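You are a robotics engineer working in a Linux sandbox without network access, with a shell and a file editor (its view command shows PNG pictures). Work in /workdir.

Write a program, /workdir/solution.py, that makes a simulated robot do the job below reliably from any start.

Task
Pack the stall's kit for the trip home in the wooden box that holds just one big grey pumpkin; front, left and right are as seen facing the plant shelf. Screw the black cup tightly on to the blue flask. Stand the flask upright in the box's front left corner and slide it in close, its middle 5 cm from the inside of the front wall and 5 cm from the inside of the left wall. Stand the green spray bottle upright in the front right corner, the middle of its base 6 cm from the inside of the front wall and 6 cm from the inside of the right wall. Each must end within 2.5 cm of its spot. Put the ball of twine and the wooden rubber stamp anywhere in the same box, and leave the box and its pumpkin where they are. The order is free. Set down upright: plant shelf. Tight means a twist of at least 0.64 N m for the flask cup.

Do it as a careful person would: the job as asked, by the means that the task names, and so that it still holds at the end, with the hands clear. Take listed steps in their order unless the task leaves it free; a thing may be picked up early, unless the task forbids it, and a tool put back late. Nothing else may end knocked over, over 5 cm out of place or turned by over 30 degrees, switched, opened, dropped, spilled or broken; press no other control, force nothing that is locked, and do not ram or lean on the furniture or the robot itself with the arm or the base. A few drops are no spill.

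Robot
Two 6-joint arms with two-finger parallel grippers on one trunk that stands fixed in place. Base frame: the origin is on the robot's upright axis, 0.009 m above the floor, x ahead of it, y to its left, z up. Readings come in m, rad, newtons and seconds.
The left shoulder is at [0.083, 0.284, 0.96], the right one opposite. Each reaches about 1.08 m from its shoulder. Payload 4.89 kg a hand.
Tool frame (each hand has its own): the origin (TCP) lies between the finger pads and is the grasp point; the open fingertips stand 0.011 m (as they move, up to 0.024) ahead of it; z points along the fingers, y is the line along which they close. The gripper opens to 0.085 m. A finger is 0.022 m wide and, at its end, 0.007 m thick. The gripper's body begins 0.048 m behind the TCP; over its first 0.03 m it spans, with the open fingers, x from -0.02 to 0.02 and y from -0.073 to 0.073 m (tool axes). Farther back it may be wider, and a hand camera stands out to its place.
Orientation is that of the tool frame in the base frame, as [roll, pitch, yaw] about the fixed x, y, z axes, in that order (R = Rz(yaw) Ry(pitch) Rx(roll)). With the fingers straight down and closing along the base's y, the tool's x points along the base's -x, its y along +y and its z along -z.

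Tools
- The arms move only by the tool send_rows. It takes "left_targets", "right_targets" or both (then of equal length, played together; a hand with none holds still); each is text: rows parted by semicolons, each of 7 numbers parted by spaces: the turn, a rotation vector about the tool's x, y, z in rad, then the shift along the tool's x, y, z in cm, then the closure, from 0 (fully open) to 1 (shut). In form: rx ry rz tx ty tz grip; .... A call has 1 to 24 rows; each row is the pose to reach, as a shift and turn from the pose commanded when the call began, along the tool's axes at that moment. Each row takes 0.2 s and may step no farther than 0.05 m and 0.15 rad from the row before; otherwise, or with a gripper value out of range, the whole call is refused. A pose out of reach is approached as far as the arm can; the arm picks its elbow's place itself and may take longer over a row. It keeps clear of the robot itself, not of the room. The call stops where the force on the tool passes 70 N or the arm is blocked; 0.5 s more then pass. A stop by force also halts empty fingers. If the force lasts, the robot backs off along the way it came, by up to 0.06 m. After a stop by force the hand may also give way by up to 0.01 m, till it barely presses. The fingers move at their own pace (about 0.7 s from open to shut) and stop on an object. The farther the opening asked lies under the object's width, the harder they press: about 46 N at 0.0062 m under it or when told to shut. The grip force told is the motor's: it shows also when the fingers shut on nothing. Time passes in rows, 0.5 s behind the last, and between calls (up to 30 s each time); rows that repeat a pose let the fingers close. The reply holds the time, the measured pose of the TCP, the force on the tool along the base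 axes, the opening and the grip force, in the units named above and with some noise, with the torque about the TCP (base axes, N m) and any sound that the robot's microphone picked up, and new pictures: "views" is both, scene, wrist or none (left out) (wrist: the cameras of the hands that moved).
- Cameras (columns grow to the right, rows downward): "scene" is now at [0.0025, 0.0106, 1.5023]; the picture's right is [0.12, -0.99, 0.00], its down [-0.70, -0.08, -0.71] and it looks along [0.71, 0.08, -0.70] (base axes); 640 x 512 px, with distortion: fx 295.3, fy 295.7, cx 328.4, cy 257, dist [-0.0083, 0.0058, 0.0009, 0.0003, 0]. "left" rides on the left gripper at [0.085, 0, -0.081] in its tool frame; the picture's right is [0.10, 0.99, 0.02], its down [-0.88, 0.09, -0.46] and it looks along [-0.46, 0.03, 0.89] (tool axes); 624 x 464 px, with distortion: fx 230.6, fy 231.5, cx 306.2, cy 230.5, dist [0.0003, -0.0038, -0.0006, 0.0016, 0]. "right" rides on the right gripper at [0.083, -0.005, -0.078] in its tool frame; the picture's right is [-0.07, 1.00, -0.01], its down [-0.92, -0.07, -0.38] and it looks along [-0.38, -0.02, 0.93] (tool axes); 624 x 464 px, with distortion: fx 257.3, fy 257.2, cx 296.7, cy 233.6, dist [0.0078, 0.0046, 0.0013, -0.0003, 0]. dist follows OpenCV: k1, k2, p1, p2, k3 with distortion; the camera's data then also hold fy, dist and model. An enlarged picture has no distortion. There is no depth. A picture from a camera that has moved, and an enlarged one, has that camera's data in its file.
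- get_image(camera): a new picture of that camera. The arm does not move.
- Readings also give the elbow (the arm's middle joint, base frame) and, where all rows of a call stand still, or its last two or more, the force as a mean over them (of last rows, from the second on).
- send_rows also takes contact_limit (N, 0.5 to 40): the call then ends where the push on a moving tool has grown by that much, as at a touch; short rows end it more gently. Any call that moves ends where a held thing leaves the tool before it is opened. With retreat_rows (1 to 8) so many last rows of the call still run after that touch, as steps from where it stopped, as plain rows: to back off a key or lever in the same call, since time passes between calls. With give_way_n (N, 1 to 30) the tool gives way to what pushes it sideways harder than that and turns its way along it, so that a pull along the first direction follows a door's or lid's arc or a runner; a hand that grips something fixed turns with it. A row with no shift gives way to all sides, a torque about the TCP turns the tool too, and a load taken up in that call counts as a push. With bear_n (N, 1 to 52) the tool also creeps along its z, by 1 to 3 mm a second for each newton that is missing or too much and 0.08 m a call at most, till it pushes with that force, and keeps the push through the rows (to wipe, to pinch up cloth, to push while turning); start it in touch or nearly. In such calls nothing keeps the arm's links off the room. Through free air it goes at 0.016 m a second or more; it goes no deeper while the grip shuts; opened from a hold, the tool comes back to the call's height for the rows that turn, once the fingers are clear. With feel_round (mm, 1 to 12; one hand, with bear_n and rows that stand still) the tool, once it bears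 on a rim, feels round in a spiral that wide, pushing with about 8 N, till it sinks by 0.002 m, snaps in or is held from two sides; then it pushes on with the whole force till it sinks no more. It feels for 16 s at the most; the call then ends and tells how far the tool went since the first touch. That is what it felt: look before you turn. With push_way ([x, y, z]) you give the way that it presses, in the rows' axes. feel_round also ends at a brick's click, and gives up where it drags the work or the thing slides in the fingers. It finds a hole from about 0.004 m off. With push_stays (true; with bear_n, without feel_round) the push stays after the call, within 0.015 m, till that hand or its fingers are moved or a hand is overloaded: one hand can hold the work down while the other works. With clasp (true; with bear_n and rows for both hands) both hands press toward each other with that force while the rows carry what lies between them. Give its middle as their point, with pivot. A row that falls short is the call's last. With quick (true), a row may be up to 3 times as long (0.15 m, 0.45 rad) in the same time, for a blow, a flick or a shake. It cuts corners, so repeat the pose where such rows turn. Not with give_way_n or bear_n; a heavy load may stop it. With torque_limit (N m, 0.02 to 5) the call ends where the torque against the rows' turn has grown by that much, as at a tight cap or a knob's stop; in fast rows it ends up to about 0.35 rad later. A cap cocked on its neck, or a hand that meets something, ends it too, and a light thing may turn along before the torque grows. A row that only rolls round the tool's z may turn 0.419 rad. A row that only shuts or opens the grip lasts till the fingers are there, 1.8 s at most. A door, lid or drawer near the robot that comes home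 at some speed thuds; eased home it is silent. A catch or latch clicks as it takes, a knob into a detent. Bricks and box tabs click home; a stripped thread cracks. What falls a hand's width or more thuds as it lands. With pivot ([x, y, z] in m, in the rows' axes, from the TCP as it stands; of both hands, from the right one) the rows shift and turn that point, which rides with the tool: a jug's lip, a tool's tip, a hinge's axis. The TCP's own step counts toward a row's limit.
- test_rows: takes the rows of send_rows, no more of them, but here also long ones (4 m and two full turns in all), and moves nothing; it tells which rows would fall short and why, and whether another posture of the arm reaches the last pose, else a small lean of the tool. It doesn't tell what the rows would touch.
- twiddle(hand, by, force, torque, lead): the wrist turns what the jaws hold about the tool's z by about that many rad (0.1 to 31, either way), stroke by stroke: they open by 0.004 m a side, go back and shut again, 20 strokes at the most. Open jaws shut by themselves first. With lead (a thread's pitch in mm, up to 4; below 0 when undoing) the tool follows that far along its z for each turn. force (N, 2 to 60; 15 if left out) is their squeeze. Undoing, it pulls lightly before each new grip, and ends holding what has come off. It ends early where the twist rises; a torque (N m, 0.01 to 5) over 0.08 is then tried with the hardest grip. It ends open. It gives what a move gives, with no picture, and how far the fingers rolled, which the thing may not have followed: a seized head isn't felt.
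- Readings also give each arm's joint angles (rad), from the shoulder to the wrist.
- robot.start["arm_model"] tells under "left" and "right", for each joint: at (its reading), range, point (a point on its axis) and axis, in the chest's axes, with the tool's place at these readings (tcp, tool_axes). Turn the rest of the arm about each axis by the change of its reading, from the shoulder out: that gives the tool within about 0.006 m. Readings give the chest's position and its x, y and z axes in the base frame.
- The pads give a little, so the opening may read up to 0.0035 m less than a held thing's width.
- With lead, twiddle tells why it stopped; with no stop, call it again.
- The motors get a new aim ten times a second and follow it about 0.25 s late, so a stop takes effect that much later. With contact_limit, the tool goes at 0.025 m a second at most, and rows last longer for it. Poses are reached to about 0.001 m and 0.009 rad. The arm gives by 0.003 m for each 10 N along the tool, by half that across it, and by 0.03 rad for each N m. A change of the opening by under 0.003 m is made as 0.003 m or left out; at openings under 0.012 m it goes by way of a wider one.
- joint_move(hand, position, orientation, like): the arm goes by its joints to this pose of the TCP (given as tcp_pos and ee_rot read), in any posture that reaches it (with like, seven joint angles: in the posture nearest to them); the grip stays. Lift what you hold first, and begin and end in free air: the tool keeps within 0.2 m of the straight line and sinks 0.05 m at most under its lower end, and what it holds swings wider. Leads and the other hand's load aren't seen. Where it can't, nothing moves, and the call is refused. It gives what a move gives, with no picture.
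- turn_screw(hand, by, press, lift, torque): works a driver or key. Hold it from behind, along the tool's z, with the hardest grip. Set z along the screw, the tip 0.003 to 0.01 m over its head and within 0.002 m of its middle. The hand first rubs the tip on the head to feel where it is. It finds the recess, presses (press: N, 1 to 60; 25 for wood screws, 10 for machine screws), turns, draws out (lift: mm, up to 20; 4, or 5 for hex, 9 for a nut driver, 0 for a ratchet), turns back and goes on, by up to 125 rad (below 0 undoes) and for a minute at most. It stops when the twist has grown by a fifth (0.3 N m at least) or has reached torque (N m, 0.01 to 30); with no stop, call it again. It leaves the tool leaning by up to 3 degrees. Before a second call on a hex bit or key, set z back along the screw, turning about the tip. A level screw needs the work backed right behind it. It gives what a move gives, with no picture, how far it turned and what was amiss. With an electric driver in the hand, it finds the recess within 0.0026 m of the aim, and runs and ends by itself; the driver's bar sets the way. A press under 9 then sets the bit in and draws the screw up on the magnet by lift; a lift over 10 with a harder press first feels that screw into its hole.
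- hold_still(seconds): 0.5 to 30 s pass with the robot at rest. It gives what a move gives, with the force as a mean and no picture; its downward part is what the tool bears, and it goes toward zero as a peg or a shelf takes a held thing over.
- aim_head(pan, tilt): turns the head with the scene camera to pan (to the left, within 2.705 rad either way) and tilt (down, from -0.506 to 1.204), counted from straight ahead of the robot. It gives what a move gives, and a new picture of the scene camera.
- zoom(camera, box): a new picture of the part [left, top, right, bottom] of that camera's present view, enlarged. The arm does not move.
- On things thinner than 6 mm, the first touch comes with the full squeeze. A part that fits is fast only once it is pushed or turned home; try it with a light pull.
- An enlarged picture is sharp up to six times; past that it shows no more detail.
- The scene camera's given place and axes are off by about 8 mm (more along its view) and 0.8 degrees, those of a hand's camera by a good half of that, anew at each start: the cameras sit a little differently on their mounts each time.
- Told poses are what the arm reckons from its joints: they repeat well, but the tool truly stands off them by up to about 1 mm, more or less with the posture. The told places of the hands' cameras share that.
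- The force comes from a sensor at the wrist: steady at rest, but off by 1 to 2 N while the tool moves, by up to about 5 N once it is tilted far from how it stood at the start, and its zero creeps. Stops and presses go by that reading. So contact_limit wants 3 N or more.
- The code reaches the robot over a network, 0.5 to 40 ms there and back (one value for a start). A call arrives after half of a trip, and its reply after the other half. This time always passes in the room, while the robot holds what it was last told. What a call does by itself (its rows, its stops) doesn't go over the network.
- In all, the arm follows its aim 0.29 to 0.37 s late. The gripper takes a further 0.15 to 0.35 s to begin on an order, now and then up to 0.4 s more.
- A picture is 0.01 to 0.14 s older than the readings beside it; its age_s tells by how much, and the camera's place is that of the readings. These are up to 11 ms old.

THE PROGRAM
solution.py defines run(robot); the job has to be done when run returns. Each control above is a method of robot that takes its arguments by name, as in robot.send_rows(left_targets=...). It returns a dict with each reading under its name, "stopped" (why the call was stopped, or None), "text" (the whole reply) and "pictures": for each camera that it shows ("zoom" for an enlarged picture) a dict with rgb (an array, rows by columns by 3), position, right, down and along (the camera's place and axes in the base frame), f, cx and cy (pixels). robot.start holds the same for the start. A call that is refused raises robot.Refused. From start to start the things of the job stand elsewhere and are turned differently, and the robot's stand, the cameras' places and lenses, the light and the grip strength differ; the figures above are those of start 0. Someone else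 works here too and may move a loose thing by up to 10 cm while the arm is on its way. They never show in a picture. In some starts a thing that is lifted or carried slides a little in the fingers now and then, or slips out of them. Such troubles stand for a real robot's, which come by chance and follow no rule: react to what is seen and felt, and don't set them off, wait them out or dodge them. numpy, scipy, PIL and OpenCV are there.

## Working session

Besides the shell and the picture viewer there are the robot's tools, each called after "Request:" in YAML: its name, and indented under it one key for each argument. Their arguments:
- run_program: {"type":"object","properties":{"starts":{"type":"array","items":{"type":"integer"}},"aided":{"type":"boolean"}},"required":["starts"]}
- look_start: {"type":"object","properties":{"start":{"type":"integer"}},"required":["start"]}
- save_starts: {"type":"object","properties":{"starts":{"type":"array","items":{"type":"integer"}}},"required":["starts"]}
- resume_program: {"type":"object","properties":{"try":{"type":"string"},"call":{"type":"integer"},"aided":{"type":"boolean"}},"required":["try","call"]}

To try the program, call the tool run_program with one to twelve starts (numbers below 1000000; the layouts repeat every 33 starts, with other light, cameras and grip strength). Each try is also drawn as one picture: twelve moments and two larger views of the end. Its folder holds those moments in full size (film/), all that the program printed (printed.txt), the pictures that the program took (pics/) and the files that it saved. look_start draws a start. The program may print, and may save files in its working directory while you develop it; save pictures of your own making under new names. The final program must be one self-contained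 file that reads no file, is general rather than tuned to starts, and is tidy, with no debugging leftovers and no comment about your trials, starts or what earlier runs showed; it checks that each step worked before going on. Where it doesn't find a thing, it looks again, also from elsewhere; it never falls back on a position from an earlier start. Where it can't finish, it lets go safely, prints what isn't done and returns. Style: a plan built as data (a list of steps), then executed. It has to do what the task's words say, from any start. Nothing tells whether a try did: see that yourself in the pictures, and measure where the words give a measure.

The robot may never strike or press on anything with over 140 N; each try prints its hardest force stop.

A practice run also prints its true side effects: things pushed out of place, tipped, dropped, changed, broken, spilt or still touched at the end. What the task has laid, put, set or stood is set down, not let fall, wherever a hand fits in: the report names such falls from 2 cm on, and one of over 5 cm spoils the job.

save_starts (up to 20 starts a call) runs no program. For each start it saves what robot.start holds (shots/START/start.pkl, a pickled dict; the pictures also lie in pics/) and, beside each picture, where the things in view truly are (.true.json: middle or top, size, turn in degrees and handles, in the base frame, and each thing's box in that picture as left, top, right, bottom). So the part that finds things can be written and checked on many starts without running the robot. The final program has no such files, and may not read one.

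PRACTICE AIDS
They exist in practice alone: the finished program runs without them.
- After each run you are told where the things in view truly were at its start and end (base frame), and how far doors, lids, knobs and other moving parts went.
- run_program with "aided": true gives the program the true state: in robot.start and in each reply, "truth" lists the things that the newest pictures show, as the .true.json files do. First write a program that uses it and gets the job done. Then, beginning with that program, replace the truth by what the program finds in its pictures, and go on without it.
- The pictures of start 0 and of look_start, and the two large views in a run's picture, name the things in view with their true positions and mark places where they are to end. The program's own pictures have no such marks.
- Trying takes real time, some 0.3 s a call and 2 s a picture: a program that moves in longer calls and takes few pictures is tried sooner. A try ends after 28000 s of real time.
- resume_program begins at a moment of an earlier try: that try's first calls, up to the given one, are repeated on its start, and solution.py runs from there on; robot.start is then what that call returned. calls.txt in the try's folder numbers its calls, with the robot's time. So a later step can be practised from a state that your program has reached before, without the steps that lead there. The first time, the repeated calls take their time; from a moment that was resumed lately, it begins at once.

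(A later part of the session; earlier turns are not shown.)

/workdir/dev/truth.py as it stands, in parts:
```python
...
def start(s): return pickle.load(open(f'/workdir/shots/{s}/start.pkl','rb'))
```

```bash
cd /workdir && cat dev/src/10_head.py dev/src/15_things.py dev/src/20_view.py dev/src/30_stereo.py
```

```text
import itertools
from dataclasses import dataclass, field, replace

import cv2
import numpy as np
from scipy import ndimage
from scipy.optimize import least_squares
from scipy.sparse import coo_matrix
from scipy.sparse.csgraph import connected_components
from scipy.spatial import cKDTree
from scipy.spatial.transform import Rotation

UP = np.array([0.0, 0.0, 1.0])


def unit(v):
    return v / np.maximum(np.linalg.norm(v, axis=-1, keepdims=True), 1e-12)


def about_z(angle):
    c, s = np.cos(angle), np.sin(angle)
    return np.array([[c, -s, 0.0], [s, c, 0.0], [0.0, 0.0, 1.0]])


class Mishap(Exception):
    """Something did not go as planned; a fresh look and another try may mend it."""


# ---------------------------------------------------------------- the things

@dataclass(frozen=True, eq=False)
class Kind:
    """What a thing looks like. Parts are convex stacks of rings (height, half length, half width)."""
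    name: str
    colour: str
    parts: tuple
    other_parts: tuple = ()


FLASK_BODY = ((0.014, 0.0375, 0.0375), (0.19, 0.0375, 0.0375), (0.197, 0.032, 0.032))
FLASK_NECK = ((0.197, 0.0285, 0.0285), (0.251, 0.0285, 0.0285))
FLASK_FOOT = ((0.0, 0.038, 0.038), (0.014, 0.038, 0.038))
CUP_SHELL = ((0.001, 0.037, 0.037), (0.058, 0.033, 0.033), (0.064, 0.0305, 0.0305), (0.066, 0.026, 0.026))
CUP_SEAT = 0.199

FLASK = Kind("flask", "blue", (FLASK_BODY, FLASK_NECK), (FLASK_FOOT,))
CUP = Kind("cup", "black", (CUP_SHELL,))
SPRAY = Kind("spray bottle", "green",
             (((0.002, 0.04, 0.023), (0.01, 0.043, 0.026), (0.075, 0.043, 0.026), (0.095, 0.037, 0.024),
               (0.138, 0.015, 0.015)),
              ((0.138, 0.014, 0.014), (0.162, 0.014, 0.014))),
             (((0.162, 0.017, 0.017), (0.181, 0.017, 0.017)), ((0.181, 0.057, 0.013), (0.225, 0.057, 0.013))))
TWINE = Kind("ball of twine", "tan",
             (tuple((0.0342 * (1 - np.cos(a)), 0.036 * np.sin(a), 0.036 * np.sin(a))
                    for a in np.linspace(0.05, np.pi - 0.05, 9)),))
STAMP = Kind("rubber stamp", "tan",
             (((0.0, 0.031, 0.016), (0.018, 0.031, 0.016)),
              ((0.018, 0.008, 0.008), (0.062, 0.0155, 0.0155), (0.073, 0.011, 0.011), (0.078, 0.003, 0.003))))


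def ring_points(rings, count=36):
    """Points round each ring, as an array of rings by count by 3. Oblong rings are a little boxy."""
    angle = np.linspace(0, 2 * np.pi, count, endpoint=False)
    points = []
    for height, long, wide in rings:
        power = 2.0 if long < 1.2 * wide else 2.6
        norm = (np.abs(np.cos(angle)) ** power + np.abs(np.sin(angle)) ** power) ** (1 / power)
        points.append(np.column_stack([long * np.cos(angle) / norm, wide * np.sin(angle) / norm,
                                       np.full(count, height)]))
    return np.array(points)


@dataclass(frozen=True, eq=False)
class Thing:
    """A thing as last seen: the middle of its foot, its axes (z from foot to top) and its scale."""
    kind: Kind
    foot: np.ndarray
    axes: np.ndarray
    scale: float = 1.0

    @property
    def upright(self):
        return self.axes[2, 2] > 0.95

    def place(self, local):
        return self.foot + self.scale * np.asarray(local) @ self.axes.T

    def surface(self, spacing):
        points = []
        for part in map(np.array, self.kind.parts + self.kind.other_parts):
            heights = np.union1d(np.arange(part[0, 0], part[-1, 0], spacing), part[:, 0])
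            rings = zip(heights, *(np.interp(heights, part[:, 0], part[:, k]) for k in (1, 2)))
            points.append(ring_points(rings, int(0.24 / spacing)).reshape(-1, 3))
        return self.place(np.concatenate(points))


# ---------------------------------------------------------------- cameras

def gripper_blocks(opening):
    """Corners, in the tool frame, of blocks that cover what a hand camera sees of its gripper."""
    half = opening / 2
    blocks = [((-0.03, 0.03), (-0.03, 0.03), (-0.07, -0.044))]
    for side in (-1, 1):
        blocks.append(((-0.013, 0.013), (side * (half - 0.003), side * (half + 0.012)), (-0.03, 0.019)))
        blocks.append(((-0.022, 0.022), (side * 0.02, side * 0.078), (-0.07, -0.018)))
    return [np.array(list(itertools.product(*block))) for block in blocks]


class View:
    """A picture, freed of distortion, with the camera's place and axes (right, down, along)."""

    def __init__(self, picture, mount=np.zeros(6), tool=None):
        self.K = np.array([[picture["f"], 0.0, picture["cx"]],
                           [0.0, picture.get("fy", picture["f"]), picture["cy"]],
                           [0.0, 0.0, 1.0]])
        self.rgb = np.ascontiguousarray(picture["rgb"], dtype=np.uint8)
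        if picture.get("dist") is not None:
            maps = cv2.initUndistortRectifyMap(self.K, np.array(picture["dist"], float), None,
                                               self.K, self.rgb.shape[1::-1], cv2.CV_32FC1)
            self.rgb = cv2.remap(self.rgb, *maps, cv2.INTER_CUBIC, borderMode=cv2.BORDER_REPLICATE)
        axes = np.column_stack([picture["right"], picture["down"], picture["along"]])
        self.told = np.array(picture["position"], float), Rotation.from_matrix(axes).as_matrix()
        self.tool = tool
        self.remount(mount)

    def remount(self, mount):
        """Corrects the told pose by the mount's error: a shift and a turn in the camera's axes."""
        position, axes = self.told
        self.position = position + axes @ mount[:3]
        self.axes = axes @ Rotation.from_rotvec(mount[3:]).as_matrix()
        self.clear = np.full(self.rgb.shape[:2], 255, np.uint8)
        if self.tool is not None:
            tcp, tool_axes, opening = self.tool
            for corners in gripper_blocks(opening):
                pixels = np.clip(self.project(corners @ tool_axes.T + tcp)[0], -5000, 5000)
                cv2.fillConvexPoly(self.clear, cv2.convexHull(pixels.astype(np.int32)), 0)

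    def project(self, points):
        local = (points - self.position) @ self.axes
        depth = np.maximum(local[..., 2], 1e-3)
        return local[..., :2] / depth[..., None] * self.K[[0, 1], [0, 1]] + self.K[:2, 2], depth

    def rays(self, pixels):
        flat = (pixels - self.K[:2, 2]) / self.K[[0, 1], [0, 1]]
        return unit(np.concatenate([flat, np.ones_like(flat[..., :1])], -1) @ self.axes.T)

    def sample(self, image, points):
        """The image's values where the points appear, and whether the camera can see them."""
        pixels, depth = self.project(points)
        height, width = self.clear.shape
        u, v = np.rint(pixels[..., 0]).astype(int), np.rint(pixels[..., 1]).astype(int)
        seen = (depth > 0.01) & (u > 0) & (u < width - 1) & (v > 0) & (v < height - 1)
        u, v = np.clip(u, 0, width - 1), np.clip(v, 0, height - 1)
        return image[v, u], seen & (self.clear[v, u] > 0)

    def warp(self, image, axes, K, size, how=cv2.INTER_LINEAR):
        """The image as a camera at the same place with other axes and another lens would see it."""
        return cv2.warpPerspective(image, K @ axes.T @ self.axes @ np.linalg.inv(self.K), size,
                                   flags=how)


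def downward_axes(right):
    right = unit(right)
    along = unit(-UP + right * right[2])
    return np.column_stack([right, np.cross(along, right), along])


def landmarks(view):
    """Rays to distinctive spots and their descriptors, taken as if seen from straight above."""
    axes = downward_axes(np.array([0.0, 1.0, 0.0]))
    K = np.array([[320.0, 0, 400], [0, 320.0, 400], [0, 0, 1]])
    grey = view.warp(cv2.cvtColor(view.rgb, cv2.COLOR_RGB2GRAY), axes, K, (800, 800))
    mask = cv2.erode(view.warp(view.clear, axes, K, (800, 800), cv2.INTER_NEAREST), np.ones((15, 15)))
    spots, descriptors = cv2.SIFT_create(1500, contrastThreshold=0.015).detectAndCompute(grey, mask)
    pixels = np.array([(*spot.pt, 1.0) for spot in spots]).reshape(-1, 3)
    return unit(pixels @ np.linalg.inv(K).T @ axes.T), descriptors


def solve_mount(views):
    """The error of a hand camera's told mount that makes the rays to common landmarks meet."""
    marks = [landmarks(view) for view in views]
    first = np.cumsum([0] + [len(rays) for rays, _ in marks])
    links = []
    for a, b in itertools.combinations(range(len(views)), 2):
        if min(len(marks[a][0]), len(marks[b][0])) < 10:
            continue
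        pairs = cv2.BFMatcher().knnMatch(marks[a][1], marks[b][1], k=2)
        i, j = np.array([(m.queryIdx, m.trainIdx) for m, n in pairs
                         if m.distance < 0.75 * n.distance], int).reshape(-1, 2).T
        normal = np.cross(marks[a][0][i], marks[b][0][j])
        meet = np.abs(unit(normal) @ (views[b].position - views[a].position)) < 0.035
        links += list(zip(first[a] + i[meet], first[b] + j[meet]))
    if len(links) < 60:
        return None
    graph = coo_matrix((np.ones(len(links)), np.array(links).T), shape=(first[-1],) * 2)
    track = connected_components(graph, directed=False)[1]
    owner = np.repeat(np.arange(len(views)), np.diff(first))
    local = np.concatenate([rays @ view.axes for (rays, _), view in zip(marks, views)])
    positions = np.array([view.told[0] for view in views])
    axes = np.array([view.told[1] for view in views])

    def misses(mount, use):
        index = np.unique(track[use], return_inverse=True)[1]
        origin = (positions + axes @ mount[:3])[owner[use]]
        rays = np.einsum("nij,nj->ni", axes[owner[use]], Rotation.from_rotvec(mount[3:]).apply(local[use]))
        across = np.eye(3) - rays[:, :, None] * rays[:, None, :]
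        lhs, rhs = np.zeros((index.max() + 1, 3, 3)), np.zeros((index.max() + 1, 3, 1))
        np.add.at(lhs, index, across)
        np.add.at(rhs, index, across @ origin[..., None])
        points = np.linalg.solve(lhs + 1e-9 * np.eye(3), rhs)[index, :, 0]
        return unit(points - origin) - rays

    mount = np.zeros(6)
    use = np.bincount(track)[track] > 1
    for limit in (0.06, 0.015, 0.006):
        bad = np.linalg.norm(misses(mount, use), axis=1) > limit
        use &= ~np.isin(track, track[use][bad])
        if use.sum() < 100:
            return None
        mount = least_squares(lambda m: misses(m, use).ravel(), mount, loss="soft_l1",
                              f_scale=limit / 6, x_scale=0.01).x
    return mount


def pair_points(first, second):
    """Surface points and their colours, by stereo between two pictures taken side by side."""
    base = second.position - first.position
    axes = downward_axes(base)
    span, focal, size, shifts = np.linalg.norm(base), 330.0, 720, 128
    middle = first.rays(np.array(first.clear.shape[::-1]) * [0.5, 0.42]) @ axes
    centre = size / 2 - focal * middle[:2] / middle[2] + [shifts, 0]
    K = np.array([[focal, 0, centre[0]], [0, focal, centre[1]], [0, 0, 1]])
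    shape = (size + shifts, size)
    images = [view.warp(view.rgb, axes, K, shape, cv2.INTER_CUBIC) for view in (first, second)]
    masks = [cv2.erode(view.warp(view.clear, axes, K, shape, cv2.INTER_NEAREST), np.ones((7, 7)))
             for view in (first, second)]
    matcher = cv2.StereoSGBM_create(0, shifts, 5, P1=300, P2=1800, disp12MaxDiff=1, preFilterCap=31,
                                    uniquenessRatio=8, speckleWindowSize=40, speckleRange=1,
                                    mode=cv2.STEREO_SGBM_MODE_HH4)
    disparity = matcher.compute(*images) / 16.0
    v, u = np.nonzero((disparity > focal * span / 2.0) & (masks[0] > 0))
    keep = masks[1][v, np.maximum(u - disparity[v, u].astype(int), 0)] > 0
    v, u = v[keep], u[keep]
    local = np.column_stack([u - centre[0], v - centre[1], np.full(len(u), focal)])
    return first.position + (local * (span / disparity[v, u])[:, None]) @ axes.T, images[0][v, u]


@dataclass
class Look:
    """Pictures and the coloured surface points that they show."""
    views: list
    points: np.ndarray
    colours: np.ndarray

    @classmethod
    def from_triangle(cls, views):
        """Keeps the points on whose depth two stereo pairs of three pictures agree."""
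        first = views[0]
        points, colours = pair_points(first, views[1])
        pixels, depths = first.project(pair_points(first, views[2])[0])
        other = np.zeros(first.clear.shape)
        u, v = np.clip(np.rint(pixels).astype(int), 0, np.array(other.shape[::-1]) - 1).T
        other[v, u] = depths
        second_depth, seen = first.sample(other, points)
        depth = first.project(points)[1]
        keep = seen & (np.abs(second_depth - depth) < 0.02 * depth)
        stretch = (1 + second_depth[keep] / depth[keep]) / 2
        points = first.position + (points[keep] - first.position) * stretch[:, None]
        return cls(views, points.astype(np.float32), colours[keep])

    @classmethod
    def joined(cls, looks):
        return cls([view for look in looks for view in look.views],
                   np.concatenate([look.points for look in looks]),
                   np.concatenate([look.colours for look in looks]))


def ramp(value, zero, one):
    return np.clip((value - zero) / (one - zero), 0.0, 1.0)


def likeness(colour, rgb, white):
    """How well each pixel matches a named colour, from 0 to 1; white is the camera's colour cast."""
    balanced = (rgb.reshape(1, -1, 3) / (255.0 * white)).astype(np.float32)
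    hue, sat, val = cv2.cvtColor(balanced, cv2.COLOR_RGB2HSV)[0].T
    if colour == "blue":
        match = ramp(np.abs(hue - 220), 45, 25) * ramp(sat, 0.22, 0.45) * ramp(val, 0.05, 0.12)
    elif colour == "green":
        match = ramp(np.abs(hue - 122), 55, 35) * ramp(sat, 0.15, 0.35) * ramp(val, 0.05, 0.12)
    elif colour == "black":
        match = ramp(val, 0.55, 0.25) * ramp(sat * val, 0.17, 0.07)
    else:
        match = ramp(np.abs(hue - 38), 45, 30) * ramp(sat, 0.06, 0.14) * ramp(sat, 0.72, 0.6)
    return match.reshape(rgb.shape[:-1])
```

```bash
cd /workdir && cat dev/src/40_room.py dev/src/50_find.py
```

```text
# ---------------------------------------------------------------- the room

CELL = 0.005
MAP_ORIGIN = np.array([0.15, -0.95])
MAP_SHAPE = (260, 400)
BOX_LENGTH, BOX_WIDTH, BOX_DEPTH = 0.483, 0.311, 0.125
BOX_END_WALL, BOX_SIDE_WALL = 0.016, 0.01


def cells(xy):
    index = np.clip(np.rint((xy[..., :2] - MAP_ORIGIN) / CELL).astype(int), 0, np.array(MAP_SHAPE) - 1)
    return index[..., 0], index[..., 1]


CELL_PLACES = MAP_ORIGIN + CELL * np.stack(np.indices(MAP_SHAPE), -1)


def top_heights(points):
    """The highest well-supported point over each map cell; -1 where there is none."""
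    points = points[(points[:, 2] > 0.4) & (points[:, 2] < 1.3)]
    index = (*cells(points), ((points[:, 2] - 0.4) / (2 * CELL)).astype(int))
    filled = np.zeros((*MAP_SHAPE, 91), np.float32)
    filled[index] = 1
    points = points[ndimage.uniform_filter(filled, (5, 5, 3))[index] * 75 > 6.5]
    tops = np.full(MAP_SHAPE, -1.0, np.float32)
    np.maximum.at(tops, cells(points), points[:, 2])
    tops[[0, -1]] = tops[:, [0, -1]] = -1.0
    return tops


def flat_levels(points):
    """Heights at which many points lie, the most common first."""
    counts, edges = np.histogram(points[:, 2], np.arange(0.45, 1.1, 0.002))
    counts = ndimage.gaussian_filter1d(counts.astype(float), 2)
    peaks = np.nonzero((counts == ndimage.maximum_filter1d(counts, 15)) & (counts > 0.1 * counts.max()))[0]
    return [float(np.median(points[np.abs(points[:, 2] - edges[k]) < 0.01, 2]))
            for k in peaks[np.argsort(-counts[peaks])]]


@dataclass(frozen=True)
class Box:
    """The box, by the middle of its front wall's inside foot; x runs to the back, y to the left."""
    origin: np.ndarray
    yaw: float
    width: float

    def local(self, xy):
        return (xy[..., :2] - self.origin[:2]) @ about_z(self.yaw)[:2, :2]

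    def spot(self, back, left):
        return self.origin + about_z(self.yaw) @ [back, left, 0.0]

    def inset(self, xy):
        """How far a place lies inside the nearest wall."""
        back, left = np.moveaxis(self.local(xy), -1, 0)
        return np.minimum(np.minimum(back, BOX_LENGTH - back), self.width / 2 - np.abs(left))


def find_box(points):
    """The box whose floor is bare but for one big thing: a rim round a mostly flat, low bottom."""
    tops = top_heights(points)[::2, ::2]
    offsets = 2 * CELL * (np.stack(np.indices((111, 111)), -1) - 55)
    best, best_score = None, 1.0
    for level in flat_levels(points)[:3]:
        bottom = (np.abs(tops - level) < 0.015).astype(np.float32)
        rim = (np.abs(cv2.dilate(tops, np.ones((2, 2))) - level - BOX_DEPTH) < 0.03).astype(np.float32)
        for yaw in np.radians(np.arange(-30, 31, 2)):
            inset = Box(np.zeros(3), yaw, BOX_WIDTH).inset(offsets)
            score = sum(cv2.filter2D(image, -1, mask / mask.sum(), borderType=cv2.BORDER_CONSTANT)
                        for image, mask in ((bottom, inset > 0.01), (rim, np.abs(inset + 0.005) < 0.006)))
            i, j = np.unravel_index(score.argmax(), score.shape)
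            if score[i, j] > best_score:
                best, best_score = Box(np.append(CELL_PLACES[2 * i, 2 * j], level), yaw, BOX_WIDTH), score[i, j]
    return best and fit_walls(best, points)


def fit_walls(box, points):
    """Fits the box's front and side walls to the points on their faces."""
    inset, height = box.inset(points), points[:, 2] - box.origin[2]
    floor = np.median(points[(inset > 0.03) & (np.abs(height) < 0.015), 2])
    walls = points[(inset < 0.02) & (inset > -0.03) & (height > 0.02) & (height < BOX_DEPTH + 0.01)]
    walls = walls[box.local(walls)[:, 0] < 0.7 * BOX_LENGTH]
    walls = walls[np.unique(np.rint(walls / 0.003), axis=0, return_index=True)[1]]
    on_rim = walls[:, 2] - floor > BOX_DEPTH - 0.008

    def misses(values):
        back, left = Box(np.array([*values[:2], floor]), *values[2:]).local(walls).T
        front = np.abs(back + BOX_END_WALL / 2) - np.where(on_rim, 0.0, BOX_END_WALL / 2)
        side = np.abs(left) - values[3] / 2 - np.where(on_rim, BOX_SIDE_WALL / 2, 0.0)
        return np.where(np.abs(front) < np.abs(side), front, side)

    values = least_squares(misses, [*box.origin[:2], box.yaw, box.width], loss="soft_l1", f_scale=0.004).x
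    return Box(np.array([*values[:2], floor]), *values[2:])


class Room:
    """What is known of the work place: table, box, a map of heights, and where the things are."""

    def __init__(self, points):
        levels = flat_levels(points)
        if not levels:
            raise Mishap("the table was not seen")
        self.table = levels[0]
        self.heights = np.full(MAP_SHAPE, -1.0, np.float32)
        self.on_table = np.zeros(MAP_SHAPE, bool)
        self.box = None
        self.things = {}
        self.absorb(points)

    def absorb(self, points):
        """Raises the map to what was seen, and lowers it where bare ground has come into view."""
        tops = top_heights(points)
        bare = np.abs(tops - self.ground(CELL_PLACES)) < 0.012
        self.heights = np.where(bare, tops, np.maximum(self.heights, tops))
        level = cv2.morphologyEx((np.abs(self.heights - self.table) < 0.012).astype(np.uint8),
                                 cv2.MORPH_CLOSE, np.ones((3, 3)))
        patches, count = ndimage.label(cv2.morphologyEx(level, cv2.MORPH_OPEN, np.ones((7, 7))))
        if count:
            largest = patches == np.bincount(patches.ravel())[1:].argmax() + 1
            outline = cv2.boxPoints(cv2.minAreaRect(cv2.findNonZero(largest.astype(np.uint8))))
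            top = cv2.fillConvexPoly(np.zeros(MAP_SHAPE, np.uint8), outline.astype(np.int32), 1)
            self.on_table = cv2.dilate(top, np.ones((13, 13))) > 0

    def ground(self, xy):
        """The height of the table or of the box's floor at these places; NaN elsewhere."""
        height = np.where(self.on_table[cells(xy)], self.table, np.nan)
        if self.box is not None:
            inset = self.box.inset(xy)
            height = np.where(inset > 0.008, self.box.origin[2], np.where(inset > -0.04, np.nan, height))
        return height


# ---------------------------------------------------------------- finding the things

def outline(thing, view):
    """Points on the outline of the thing's coloured parts, and their outward normals in the picture."""
    hulls = []
    for part in thing.kind.parts:
        points = thing.place(ring_points(part).reshape(-1, 3))
        pixels = np.clip(view.project(points)[0], -3000, 3000).astype(np.float32)
        order = cv2.convexHull(pixels, returnPoints=False).ravel()
        hulls.append((points[order], pixels[order]))
    all_points, all_normals = [], []
    for points, pixels in hulls:
        loop = np.vstack([points, points[:1]])
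        run = np.append(0, np.cumsum(np.linalg.norm(np.diff(loop, axis=0), axis=1)))
        marks = np.arange(0, run[-1], 0.004)
        samples = np.column_stack([np.interp(marks, run, loop[:, k]) for k in range(3)])
        along = (np.roll(pixels, -1, 0) - pixels)[np.searchsorted(run, marks, "right") - 1]
        free = np.array([all(cv2.pointPolygonTest(other, tuple(pixel), True) < -2
                             for _, other in hulls if other is not pixels)
                         for pixel in view.project(samples)[0]], bool)
        all_points.append(samples[free])
        all_normals.append(unit(along[free, ::-1] * [1, -1]))
    return np.concatenate(all_points), np.concatenate(all_normals)


def nearest_edges(view, match, points, normals, reach):
    """Where the colour ends, looking along each normal, and how sharply it does so."""
    pixels, depth = view.project(points)
    span = int(np.clip(reach * view.K[0, 0] / np.median(depth), 3, 40))
    steps = np.arange(-span - 2, span + 2.1, 0.5)
    grid = (pixels[:, None] + steps[:, None] * normals[:, None]).astype(np.float32)
    inside, colour = (cv2.remap(image, grid, None, cv2.INTER_LINEAR, borderMode=cv2.BORDER_REPLICATE)
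                      for image in (match, view.rgb))
    drop = np.clip(inside[:, :-8] - inside[:, 8:], 0, 0.6)
    change = np.linalg.norm(colour[:, 2:-6].astype(float) - colour[:, 6:-2], axis=2)
    best = (drop * change).argmax(1)
    return pixels + steps[4:-4][best, None] * normals, drop[np.arange(len(best)), best]


def fit_outline(thing, views, white, free="xy", reach=0.016):
    """Moves the thing till its outline lies on the colour's edges. Also gives the share that fits."""
    slots = ["xyztsp".index(letter) for letter in free]
    matches = [likeness(thing.kind.colour, view.rgb, white) for view in views]

    def moved(values):
        change = np.zeros(6)
        change[slots] = values
        return replace(thing, foot=thing.foot + change[:3], scale=thing.scale + 10 * change[4],
                       axes=about_z(20 * change[3]) @ thing.axes)

    def misses(values):
        trial = moved(values)
        parts = [0.05 * values]
        for view, local, normals, edges in found:
            pixels, depth = view.project(trial.place(local))
            parts.append(np.sum((pixels - edges) * normals, 1) * depth / view.K[0, 0])
        return np.concatenate(parts)

    for search in (reach, reach, reach / 2, 0.004, 0.003):
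        found, total = [], 0
        for view, match in zip(views, matches):
            points, normals = outline(thing, view)
            seen = view.sample(match, points)[1]
            if seen.sum() > 10:
                edges, drop = nearest_edges(view, match, points[seen], normals[seen], search)
                local = (points[seen] - thing.foot) @ thing.axes / thing.scale
                found.append((view, local[drop > 0.2], normals[seen][drop > 0.2], edges[drop > 0.2]))
                total += seen.sum()
        if sum(len(entry[1]) for entry in found) < 12:
            return thing, 0.0
        result = least_squares(misses, np.zeros(len(slots)), loss="cauchy", f_scale=search / 4, x_scale=0.01)
        thing = moved(result.x)
    return thing, np.sum(np.abs(result.fun[len(slots):]) < 0.0022) / total


def heaps(points, spread):
    """Places over which the points heap up, the densest first."""
    covered = np.zeros(MAP_SHAPE, np.float32)
    covered[cells(points)] = 1
    density = cv2.GaussianBlur(covered, (0, 0), spread / CELL)
    peaks = (density == ndimage.maximum_filter(density, 9)) & (density > 0.12)
    return CELL_PLACES[peaks][np.argsort(-density[peaks])]


def distances(points, xy):
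    return np.linalg.norm(points[..., :2] - xy[:2], axis=-1)


class Finder:
    """Finds things in one look. Its points have their height over the ground in place of z."""

    def __init__(self, room, look, white):
        self.room, self.views, self.white = room, look.views, white
        points = look.points - UP * room.ground(look.points)[:, None]
        keep = np.nonzero((points[:, 2] > -0.02) & (points[:, 2] < 0.3))[0]
        voxels = np.rint(points[keep] / 0.002).astype(np.int64) @ [1, 1 << 12, 1 << 24]
        keep = keep[np.unique(voxels, return_index=True)[1]]
        self.points, self.colours = points[keep], look.colours[keep]

    def coloured(self, colour, low, high):
        layer = (self.points[:, 2] > low) & (self.points[:, 2] < high)
        if not layer.any():
            return self.points[layer]
        return self.points[layer][likeness(colour, self.colours[layer], self.white) > 0.5]

    def standing(self, kind, xy, yaw=0.0, scale=1.0):
        return Thing(kind, np.append(xy[:2], self.room.ground(xy)), about_z(yaw), scale)

    def nearest_views(self, xy):
        views = self.views if len(self.views) <= 6 else self.views[::3]
        return sorted(views, key=lambda view: distances(view.position, xy))[:4]

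    def by_outline(self, kind, low, high, free):
        """Upright things of a plain colour that reaches from low to high."""
        points = self.coloured(kind.colour, low, high)
        for xy in heaps(points, 0.022)[:6]:
            near = points[distances(points, xy) < 0.055]
            if len(near) < 60 or np.percentile(near[:, 2], 97) < (low + high) / 2:
                continue
            middle = np.percentile(near[:, :2], [3, 97], axis=0).mean(0)
            long = np.linalg.eigh(np.cov(near[:, :2].T))[1][:, 1]
            guess = self.standing(kind, middle, np.arctan2(long[1], long[0]))
            if np.isfinite(guess.foot[2]):
                yield fit_outline(guess, self.nearest_views(xy), self.white, free)

    def balls(self):
        """Tan domes of about the twine's size that rest on the ground."""
        tan = self.coloured("tan", 0.025, 0.09)
        for xy in heaps(tan[tan[:, 2] > 0.045], 0.014)[:12]:
            near = tan[distances(tan, xy) < 0.045]
            if len(near) < 150:
                continue

            def misses(ball, points=near):
                return np.linalg.norm((points - ball[:3]) / [1, 1, 0.95], axis=1) - ball[3]

            ball = least_squares(lambda b: np.append(misses(b), 3 * (b[2] - 0.95 * b[3])),
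                                 [*xy, 0.034, 0.036], loss="soft_l1", f_scale=0.0015, x_scale=0.01).x
            around = self.points[(distances(self.points, ball) < ball[3] + 0.012) & (self.points[:, 2] > 0.025)]
            fitting = near[np.abs(misses(ball)) < 0.005]
            cover = len(set(zip(*cells(fitting)))) * CELL ** 2 / (np.pi * ball[3] ** 2)
            if 0.029 < ball[3] < 0.0425 and abs(ball[2] - 0.95 * ball[3]) < 0.009:
                yield (self.standing(TWINE, ball, scale=ball[3] / 0.036),
                       min(cover, 1.0) * len(fitting) / max(len(around), len(fitting)))

    def knobs(self):
        """Small tan knobs as high as the stamp's, with nothing high close round them."""
        tan = self.coloured("tan", 0.045, 0.095)
        for xy in heaps(tan, 0.008)[:25]:
            near = tan[distances(tan, xy) < 0.022]
            if len(near) < 40 or not 0.066 < np.percentile(near[:, 2], 92) < 0.09:
                continue
            knob = least_squares(lambda k: np.linalg.norm(near - k, axis=1) - 0.0155, [*xy, 0.062],
                                 loss="soft_l1", f_scale=0.002, x_scale=0.01,
                                 bounds=([*(xy - 0.012), 0.057], [*(xy + 0.012), 0.067])).x
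            away = distances(self.points, knob)
            high = np.sum((away < 0.038) & (self.points[:, 2] > 0.045))
            cover = len(set(zip(*cells(near)))) * CELL ** 2 / (np.pi * 0.0155 ** 2)
            block = self.points[(away < 0.036) & (np.abs(self.points[:, 2] - 0.018) < 0.007), :2] - knob[:2]
            long = np.linalg.eigh(block.T @ block)[1][:, 1]
            yield (self.standing(STAMP, knob, np.arctan2(long[1], long[0])),
                   min(cover, 1.0) * (len(near) / max(high, len(near))) ** 2)

    def candidates(self, kind):
        if kind is TWINE:
            return self.balls()
        if kind is STAMP:
            return self.knobs()
        if kind is CUP:
            return self.by_outline(kind, 0.025, 0.08, "xy")
        if kind is SPRAY:
            return self.by_outline(kind, 0.04, 0.17, "xyt")
        return self.by_outline(kind, 0.1, 0.26, "xy")
```

```bash
cd /workdir && cat dev/base0.py dev/load.py dev/t4.py dev/truth.py dev/mont.py; cat solution.py | tail -80
```

```text
import numpy as np, cv2, pickle, time
from scipy.spatial.transform import Rotation as Rot
DOWN=np.diag([-1.,1,-1])
def Rz(a): return Rot.from_euler('z',a).as_matrix()
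def Ry(a): return Rot.from_euler('y',a).as_matrix()
def Rx(a): return Rot.from_euler('x',a).as_matrix()
class B:
    def __init__(s,robot):
        s.r=robot; s.st=dict(robot.start); s.grip={'left':0,'right':0}; s.T={}; s.upd(robot.start); s.log=[]
    def upd(s,d):
        s.st.update(d)
        for t in d.get('truth',[]) or []:
            s.T[t['name']+('_top' if 'top' in t else '')]=t
        return d
    def pose(s,h): return np.array(s.st[h+'_tcp_pos']),Rot.from_euler('xyz',s.st[h+'_ee_rot']).as_matrix()
    def move(s,h,p=None,R=None,step=0.04,turn=0.13,**kw):
        while True:
            p0,R0=s.pose(h)
            if p is None: p=p0
            if R is None: R=R0
            t=R0.T@(np.array(p)-p0); w=Rot.from_matrix(R0.T@R).as_rotvec()
            n=max(1,int(np.ceil(max(np.linalg.norm(t)/step,np.linalg.norm(w)/turn))))
            rows=[[*(w*k/n),*(100*t*k/n),s.grip[h]] for k in range(1,min(n,24)+1)]
            d=s.rows(h,rows,**kw)
            if d['stopped']: print('STOP',d['stopped']); return d
            if n<=24: return d
    def rows(s,h,rows,**kw):
        return s.upd(s.r.send_rows(**{h+'_targets':';'.join(' '.join(f'{v:.5f}' for v in r) for r in rows)},**kw))
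    def setgrip(s,h,g):
        s.grip[h]=g; return s.rows(h,[[0]*6+[g]]*2)
    def pic(s,c,tag=''):
        d=s.upd(s.r.get_image(camera=c)); p=d['pictures'][c]; s.keep(c,p,tag); return p
    def keep(s,c,p,tag):
        s.log.append(dict(cam=c,tag=tag,pic=p,pose=s.pose(c) if c!='scene' else None,truth=dict(s.T)))
    def zoom(s,c,p,X,half,tag=''):
        v=np.array(X)-p['position']; z=v@p['along']; u=p['cx']+p['f']*(v@p['right'])/z; w=p['cy']+p['f']*(v@p['down'])/z
        r=p['f']*half/z
        H,W=p['rgb'].shape[:2]
        d=s.upd(s.r.zoom(camera=c,box=[int(max(0,u-r)),int(max(0,w-r)),int(min(W,u+r)),int(min(H,w+r))]))
        s.keep(c,d['pictures']['zoom'],'zoom '+tag); return d
    def save(s): pickle.dump(s.log,open('log.pkl','wb'))
import glob,pickle,sys,time
sys.path.insert(0,'/workdir/dev')
from truth import *
from mont import mont
import types
src=''.join(open(f).read() for f in sorted(glob.glob('/workdir/dev/src/*.py')))
open('/workdir/dev/sol_all.py','w').write(src)
from sol_all import *
import sol_all
import os
RUN=os.environ.get("RUN","005"); S=sorted(int(p.split("start")[-1]) for p in glob.glob(f"/workdir/runs/{RUN}_start*"))
def views(s,cam,mount=None):
    L=[l for l in pickle.load(open(f'/workdir/runs/{RUN}_start{s}/log.pkl','rb')) if l['cam']==cam]
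    if mount is None: mount=pickle.load(open(f"/workdir/dev/mounts{RUN}.pkl",'rb'))[s,cam]
    return [View(l['pic'],mount,(*l["pose"],.085)) for l in L]
from load import *
np.set_printoptions(precision=1,suppress=True,linewidth=200)
NM={FLASK:'vacuum flask',CUP:'flask cup',SPRAY:'plant mister',TWINE:'twine ball',STAMP:'rubber stamp'}
def tc(T,k):
    t=T[NM[k]]; c=np.array(t['centre'][:2])
    if k is SPRAY: a=np.radians(t['yaw']); c=c+.0075*np.array([np.cos(a),np.sin(a)])
    return c
if __name__=='__main__':
 for s in S:
    T=truth(s); t=time.time()
    LK={c:Look.joined([Look.from_triangle(V[k:k+3]) for V in [views(s,c)] for k in range(0,len(V),3)]) for c in('left','right')}
    L=LK['left']; w=np.median(L.colours[abs(L.points[:,2])<.1],0); w=w/w.mean()
    room=Room(L.points); b=room.box=find_box(LK['right'].points); bt=T['left wooden box_top']; a=np.radians(bt['yaw']+90)
    print(s,'table',round(1e3*(room.table-T['flask cup']['foot_top_z'][0]),1),'box',1e3*(b.origin-(np.array(bt['top'])+about_z(a)@[-.24,0,0])),round(np.degrees(b.yaw-a),1),round(b.width,3))
    F=Finder(room,L,w); o=''
    for k in NM:
        c=sorted(F.candidates(k),key=lambda x:-x[1])
        o+=f' | {k.name[-5:]} '+(f'{1e3*(c[0][0].foot[:2]-tc(T,k))} '+' '.join(f'{x[1]:.2f}' for x in c[:2]) if c else 'NONE')
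        if c and k is SPRAY: o+=f" y{(np.degrees(np.arctan2(c[0][0].axes[1,0],c[0][0].axes[0,0]))-T[NM[k]]['yaw']+90)%180-90:.0f}"
        if c and k is TWINE: o+=f" d{72*c[0][0].scale-1e3*T[NM[k]]['size'][0]:.0f}"
    print(o,round(time.time()-t))
import json,pickle,glob
def truth(s):
    T={}
    for c in ['left','right','scene']:
        for t in json.load(open(f'/workdir/shots/{s}/pics/000_{c}.true.json'))['things']:
            n=t['name']+('_top' if 'top' in t else '')
            T[n]=t
    return T
def start(s): return pickle.load(open(f'/workdir/shots/{s}/start.pkl','rb'))
import numpy as np, cv2
def mont(ims,cols,path,h=None):
    h=h or ims[0].shape[0]
    ims=[cv2.resize(i,(int(i.shape[1]*h/i.shape[0]),h),interpolation=cv2.INTER_AREA) for i in ims]
    rows=[np.hstack(ims[i:i+cols]) for i in range(0,len(ims),cols)]
    W=max(r.shape[1] for r in rows)
    cv2.imwrite(path,np.vstack([np.pad(r,((0,0),(0,W-r.shape[1]),(0,0))) for r in rows])[:,:,::-1])
import numpy as np, cv2, pickle, time
from scipy.spatial.transform import Rotation as Rot
DOWN=np.diag([-1.,1,-1])
def Rz(a): return Rot.from_euler('z',a).as_matrix()
def Ry(a): return Rot.from_euler('y',a).as_matrix()
def Rx(a): return Rot.from_euler('x',a).as_matrix()
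class B:
    def __init__(s,robot):
        s.r=robot; s.st=dict(robot.start); s.grip={'left':0,'right':0}; s.T={}; s.upd(robot.start); s.log=[]
    def upd(s,d):
        s.st.update(d)
        for t in d.get('truth',[]) or []:
            s.T[t['name']+('_top' if 'top' in t else '')]=t
        return d
    def pose(s,h): return np.array(s.st[h+'_tcp_pos']),Rot.from_euler('xyz',s.st[h+'_ee_rot']).as_matrix()
    def move(s,h,p=None,R=None,step=0.04,turn=0.13,**kw):
        while True:
            p0,R0=s.pose(h)
            if p is None: p=p0
            if R is None: R=R0
            t=R0.T@(np.array(p)-p0); w=Rot.from_matrix(R0.T@R).as_rotvec()
            n=max(1,int(np.ceil(max(np.linalg.norm(t)/step,np.linalg.norm(w)/turn))))
            rows=[[*(w*k/n),*(100*t*k/n),s.grip[h]] for k in range(1,min(n,24)+1)]
            d=s.rows(h,rows,**kw)
            if d['stopped']: print('STOP',d['stopped']); return d
            if n<=24: return d
    def rows(s,h,rows,**kw):
        return s.upd(s.r.send_rows(**{h+'_targets':';'.join(' '.join(f'{v:.5f}' for v in r) for r in rows)},**kw))
    def setgrip(s,h,g):
        s.grip[h]=g; return s.rows(h,[[0]*6+[g]]*2)
    def pic(s,c,tag=''):
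        d=s.upd(s.r.get_image(camera=c)); p=d['pictures'][c]; s.keep(c,p,tag); return p
    def keep(s,c,p,tag):
        s.log.append(dict(cam=c,tag=tag,pic=p,pose=s.pose(c) if c!='scene' else None,truth=dict(s.T)))
    def zoom(s,c,p,X,half,tag=''):
        v=np.array(X)-p['position']; z=v@p['along']; u=p['cx']+p['f']*(v@p['right'])/z; w=p['cy']+p['f']*(v@p['down'])/z
        r=p['f']*half/z
        H,W=p['rgb'].shape[:2]
        d=s.upd(s.r.zoom(camera=c,box=[int(max(0,u-r)),int(max(0,w-r)),int(min(W,u+r)),int(min(H,w+r))]))
        s.keep(c,d['pictures']['zoom'],'zoom '+tag); return d
    def save(s): pickle.dump(s.log,open('log.pkl','wb'))
def ori(psi,phi): return Rz(psi)@Ry(-phi)@DOWN
N=['vacuum flask','plant mister','twine ball','rubber stamp','flask cup']
def run(robot):
    b=B(robot); last={n:np.array(b.T[n]['centre']) for n in N}
    def rep(tag,n,d):
        known=('time','left','right','chest','head','stopped in row')
        t=b.T[n]; p=b.pose('left')[0]
        print(n[-6:],tag,d['time'],np.round(t['centre']-p,3),'tilt',t['tilt'],'foot',t['foot_top_z'][0],'w',d['left_gripper_width'],d['left_grip_force'],'F',d['left_force'],(d['stopped'] or '')[:90],[l for l in d['text'].split('\n') if not l.startswith(known)] or '')
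        for m in N:
            c=np.array(b.T[m]['centre'])
            if np.linalg.norm(c-last[m])>.008 and (m!=n or not b.grip['left']): print('MOVED',m,np.round(c-last[m],3),b.T[m]['yaw'],b.T[m]['tilt'],'during',n,tag)
            last[m]=c
        return d
    b.move('right',[.45,-.3,1.2],ori(0.8,0.3))
    z0=b.T['flask cup']['foot_top_z'][0]
    for n,h in zip(N,(.225,.195,.034,.056,.036)):
        top=b.T[n]['size'][2]
        psi=np.radians(b.T[n]['yaw']) if n=='plant mister' else 0
        if n in('twine ball','rubber stamp'): psi=2.3 if n=='twine ball' else -2.3
        R=ori(psi,0.17 if top<.1 and n!='flask cup' and 0 else 0)
        for z in (.36,top+.10,top+.04,top+.035):
            c=b.T[n]['centre']; rep(f'app{z:.2f}',n,b.move('left',[c[0],c[1],z0+z],R,views='wrist'))
        c=b.T[n]['centre']; d=rep('down',n,b.move('left',[c[0],c[1],z0+h],R,contact_limit=5))
        if not d['stopped']:
            rep('grip',n,b.setgrip('left',1)); ok=True
            for tag,o in (('lift3',(0,0,.03)),('lift',(0,0,.12)),('c1',(0.02,0,.13)),('c2',(-0.01,0.0,.10)),('c3',(0,0,.13)),('low',(0,0,.03))):
                d=rep(tag,n,b.move('left',np.array([c[0],c[1],z0+h])+o,R,step=.015))
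                if d['stopped']: ok=False; b.pic('left'); b.pic('scene'); rep('after',n,b.upd(robot.hold_still(seconds=2))); break
            if ok: rep('set',n,b.move('left',[c[0],c[1],z0+h-.01],R,step=.002,contact_limit=4))
            rep('open',n,b.setgrip('left',0))
        rep('away',n,b.move('left',[c[0],c[1],z0+.36],R,views='both'))
```

View /workdir/start0/pics/000_scene.png

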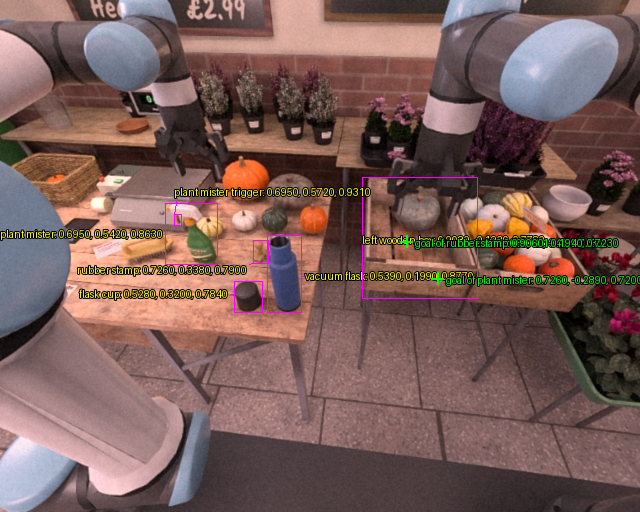

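```bash
cd /workdir && ls runs/004_start0 runs/004_start0/film; python -c "
import pickle,numpy as np
d=pickle.load(open('shots/0/start.pkl','rb'))
print(d.keys()); import pprint; pprint.pprint(d['arm_model'],width=160)
"; sed -n 1,200p runs/004_start0/calls.txt | cut -c1-150 | tail -30
```

```text
runs/004_start0:
calls.txt
film
film.png
log.pkl
pics
printed.txt
solution.py

runs/004_start0/film:
00_0s.png
01_7s.png
02_12s.png
03_18s.png
04_24s.png
05_30s.png
06_30s.png
07_35s.png
08_73s.png
09_79s.png
10_79s.png
11_79s.png
dict_keys(['stopped', 'text', 'time', 'left_tcp_pos', 'left_ee_rot', 'left_force', 'left_ft_torque', 'left_gripper_width', 'left_grip_force', 'left_joint angles', 'left_elbow', 'right_tcp_pos', 'right_ee_rot', 'right_force', 'right_ft_torque', 'right_gripper_width', 'right_grip_force', 'right_joint angles', 'right_elbow', 'chest position', 'chest axes', 'head pan, tilt', 'pictures', 'arm_model'])
{'left': {'at': [-0.16773, 0.03386, 0.0, 1.49121, 1.52472, 1.57062, -0.16808],
          'axis': [[0.0, 0.0, -1.0],
                   [-0.167, 0.986, 0.0],
                   [0.0, 0.0, 0.0],
                   [-0.167, 0.986, 0.0],
                   [0.167, -0.986, 0.0],
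                   [0.986, 0.167, -0.0003],
                   [0.0002, 0.0002, 1.0]],
          'point': [[0.06, 0.42, 0.0],
                    [0.083, 0.2839, 0.0],
                    [0.083, 0.2839, 0.0],
                    [0.0753, 0.4155, 0.4248],
                    [0.4614, 0.4809, 0.4427],
                    [0.4826, 0.3557, 0.4427],
                    [0.5812, 0.3723, 0.3427]],
          'range': [[-2.96706, 2.96706], [-1.65806, 1.95477], [0.0, 0.0], [0.03491, 2.86234], [-1.15192, 4.76475], [-2.96706, 2.96706], [-3.05433, 3.05433]],
          'slides': [False, False, False, False, False, False, False],
          'tcp': [0.5812, 0.3723, 0.2006],
          'tool_axes': [[-1.0, 0.0003, 0.0002], [0.0003, 1.0, -0.0002], [-0.0002, -0.0002, -1.0]]},
 'right': {'at': [0.3906, -0.00157, 0.0, 1.47777, 1.47655, 1.57045, 0.39148],
           'axis': [[0.0, 0.0, 1.0],
                    [-0.3808, 0.9247, 0.0],
                    [0.0, 0.0, 0.0],
                    [-0.3808, 0.9247, 0.0],
                    [0.3808, -0.9247, 0.0],
                    [-0.9247, -0.3808, -0.0003],
                    [0.0002, 0.0004, -1.0]],
           'point': [[0.06, -0.42, 0.0],
                     [0.0075, -0.2924, 0.0],
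                     [0.0075, -0.2924, 0.0],
                     [0.0567, -0.4138, 0.425],
                     [0.4176, -0.2652, 0.462],
                     [0.3692, -0.1477, 0.462],
                     [0.4617, -0.1096, 0.3621]],
           'range': [[-2.96706, 2.96706], [-1.65806, 1.95477], [0.0, 0.0], [0.03491, 2.86234], [-1.15192, 4.76475], [-2.96706, 2.96706], [-3.05433, 3.05433]],
           'slides': [False, False, False, False, False, False, False],
           'tcp': [0.4617, -0.1096, 0.22],
           'tool_axes': [[-1.0, 0.0009, -0.0002], [0.0009, 1.0, 0.0004], [0.0002, 0.0004, -1.0]]}}
3 6.7 s send_rows
4 6.7 s get_image
5 9.9 s send_rows
6 9.9 s get_image
7 12.3 s send_rows
8 14.6 s send_rows
9 14.6 s get_image
10 17.8 s send_rows
11 19.3 s send_rows
12 19.3 s get_image
13 23.9 s send_rows
14 24.0 s get_image
15 26.4 s send_rows
16 26.4 s zoom
17 29.7 s send_rows
18 30.6 s send_rows
19 30.6 s get_image
20 30.6 s zoom
21 30.6 s get_image
22 34.9 s send_rows
23 34.9 s zoom
24 73.3 s twiddle
25 73.3 s zoom
26 74.5 s send_rows
27 75.8 s send_rows
28 75.8 s get_image
29 75.8 s zoom
30 77.3 s send_rows
31 78.6 s send_rows
32 78.6 s get_image
```

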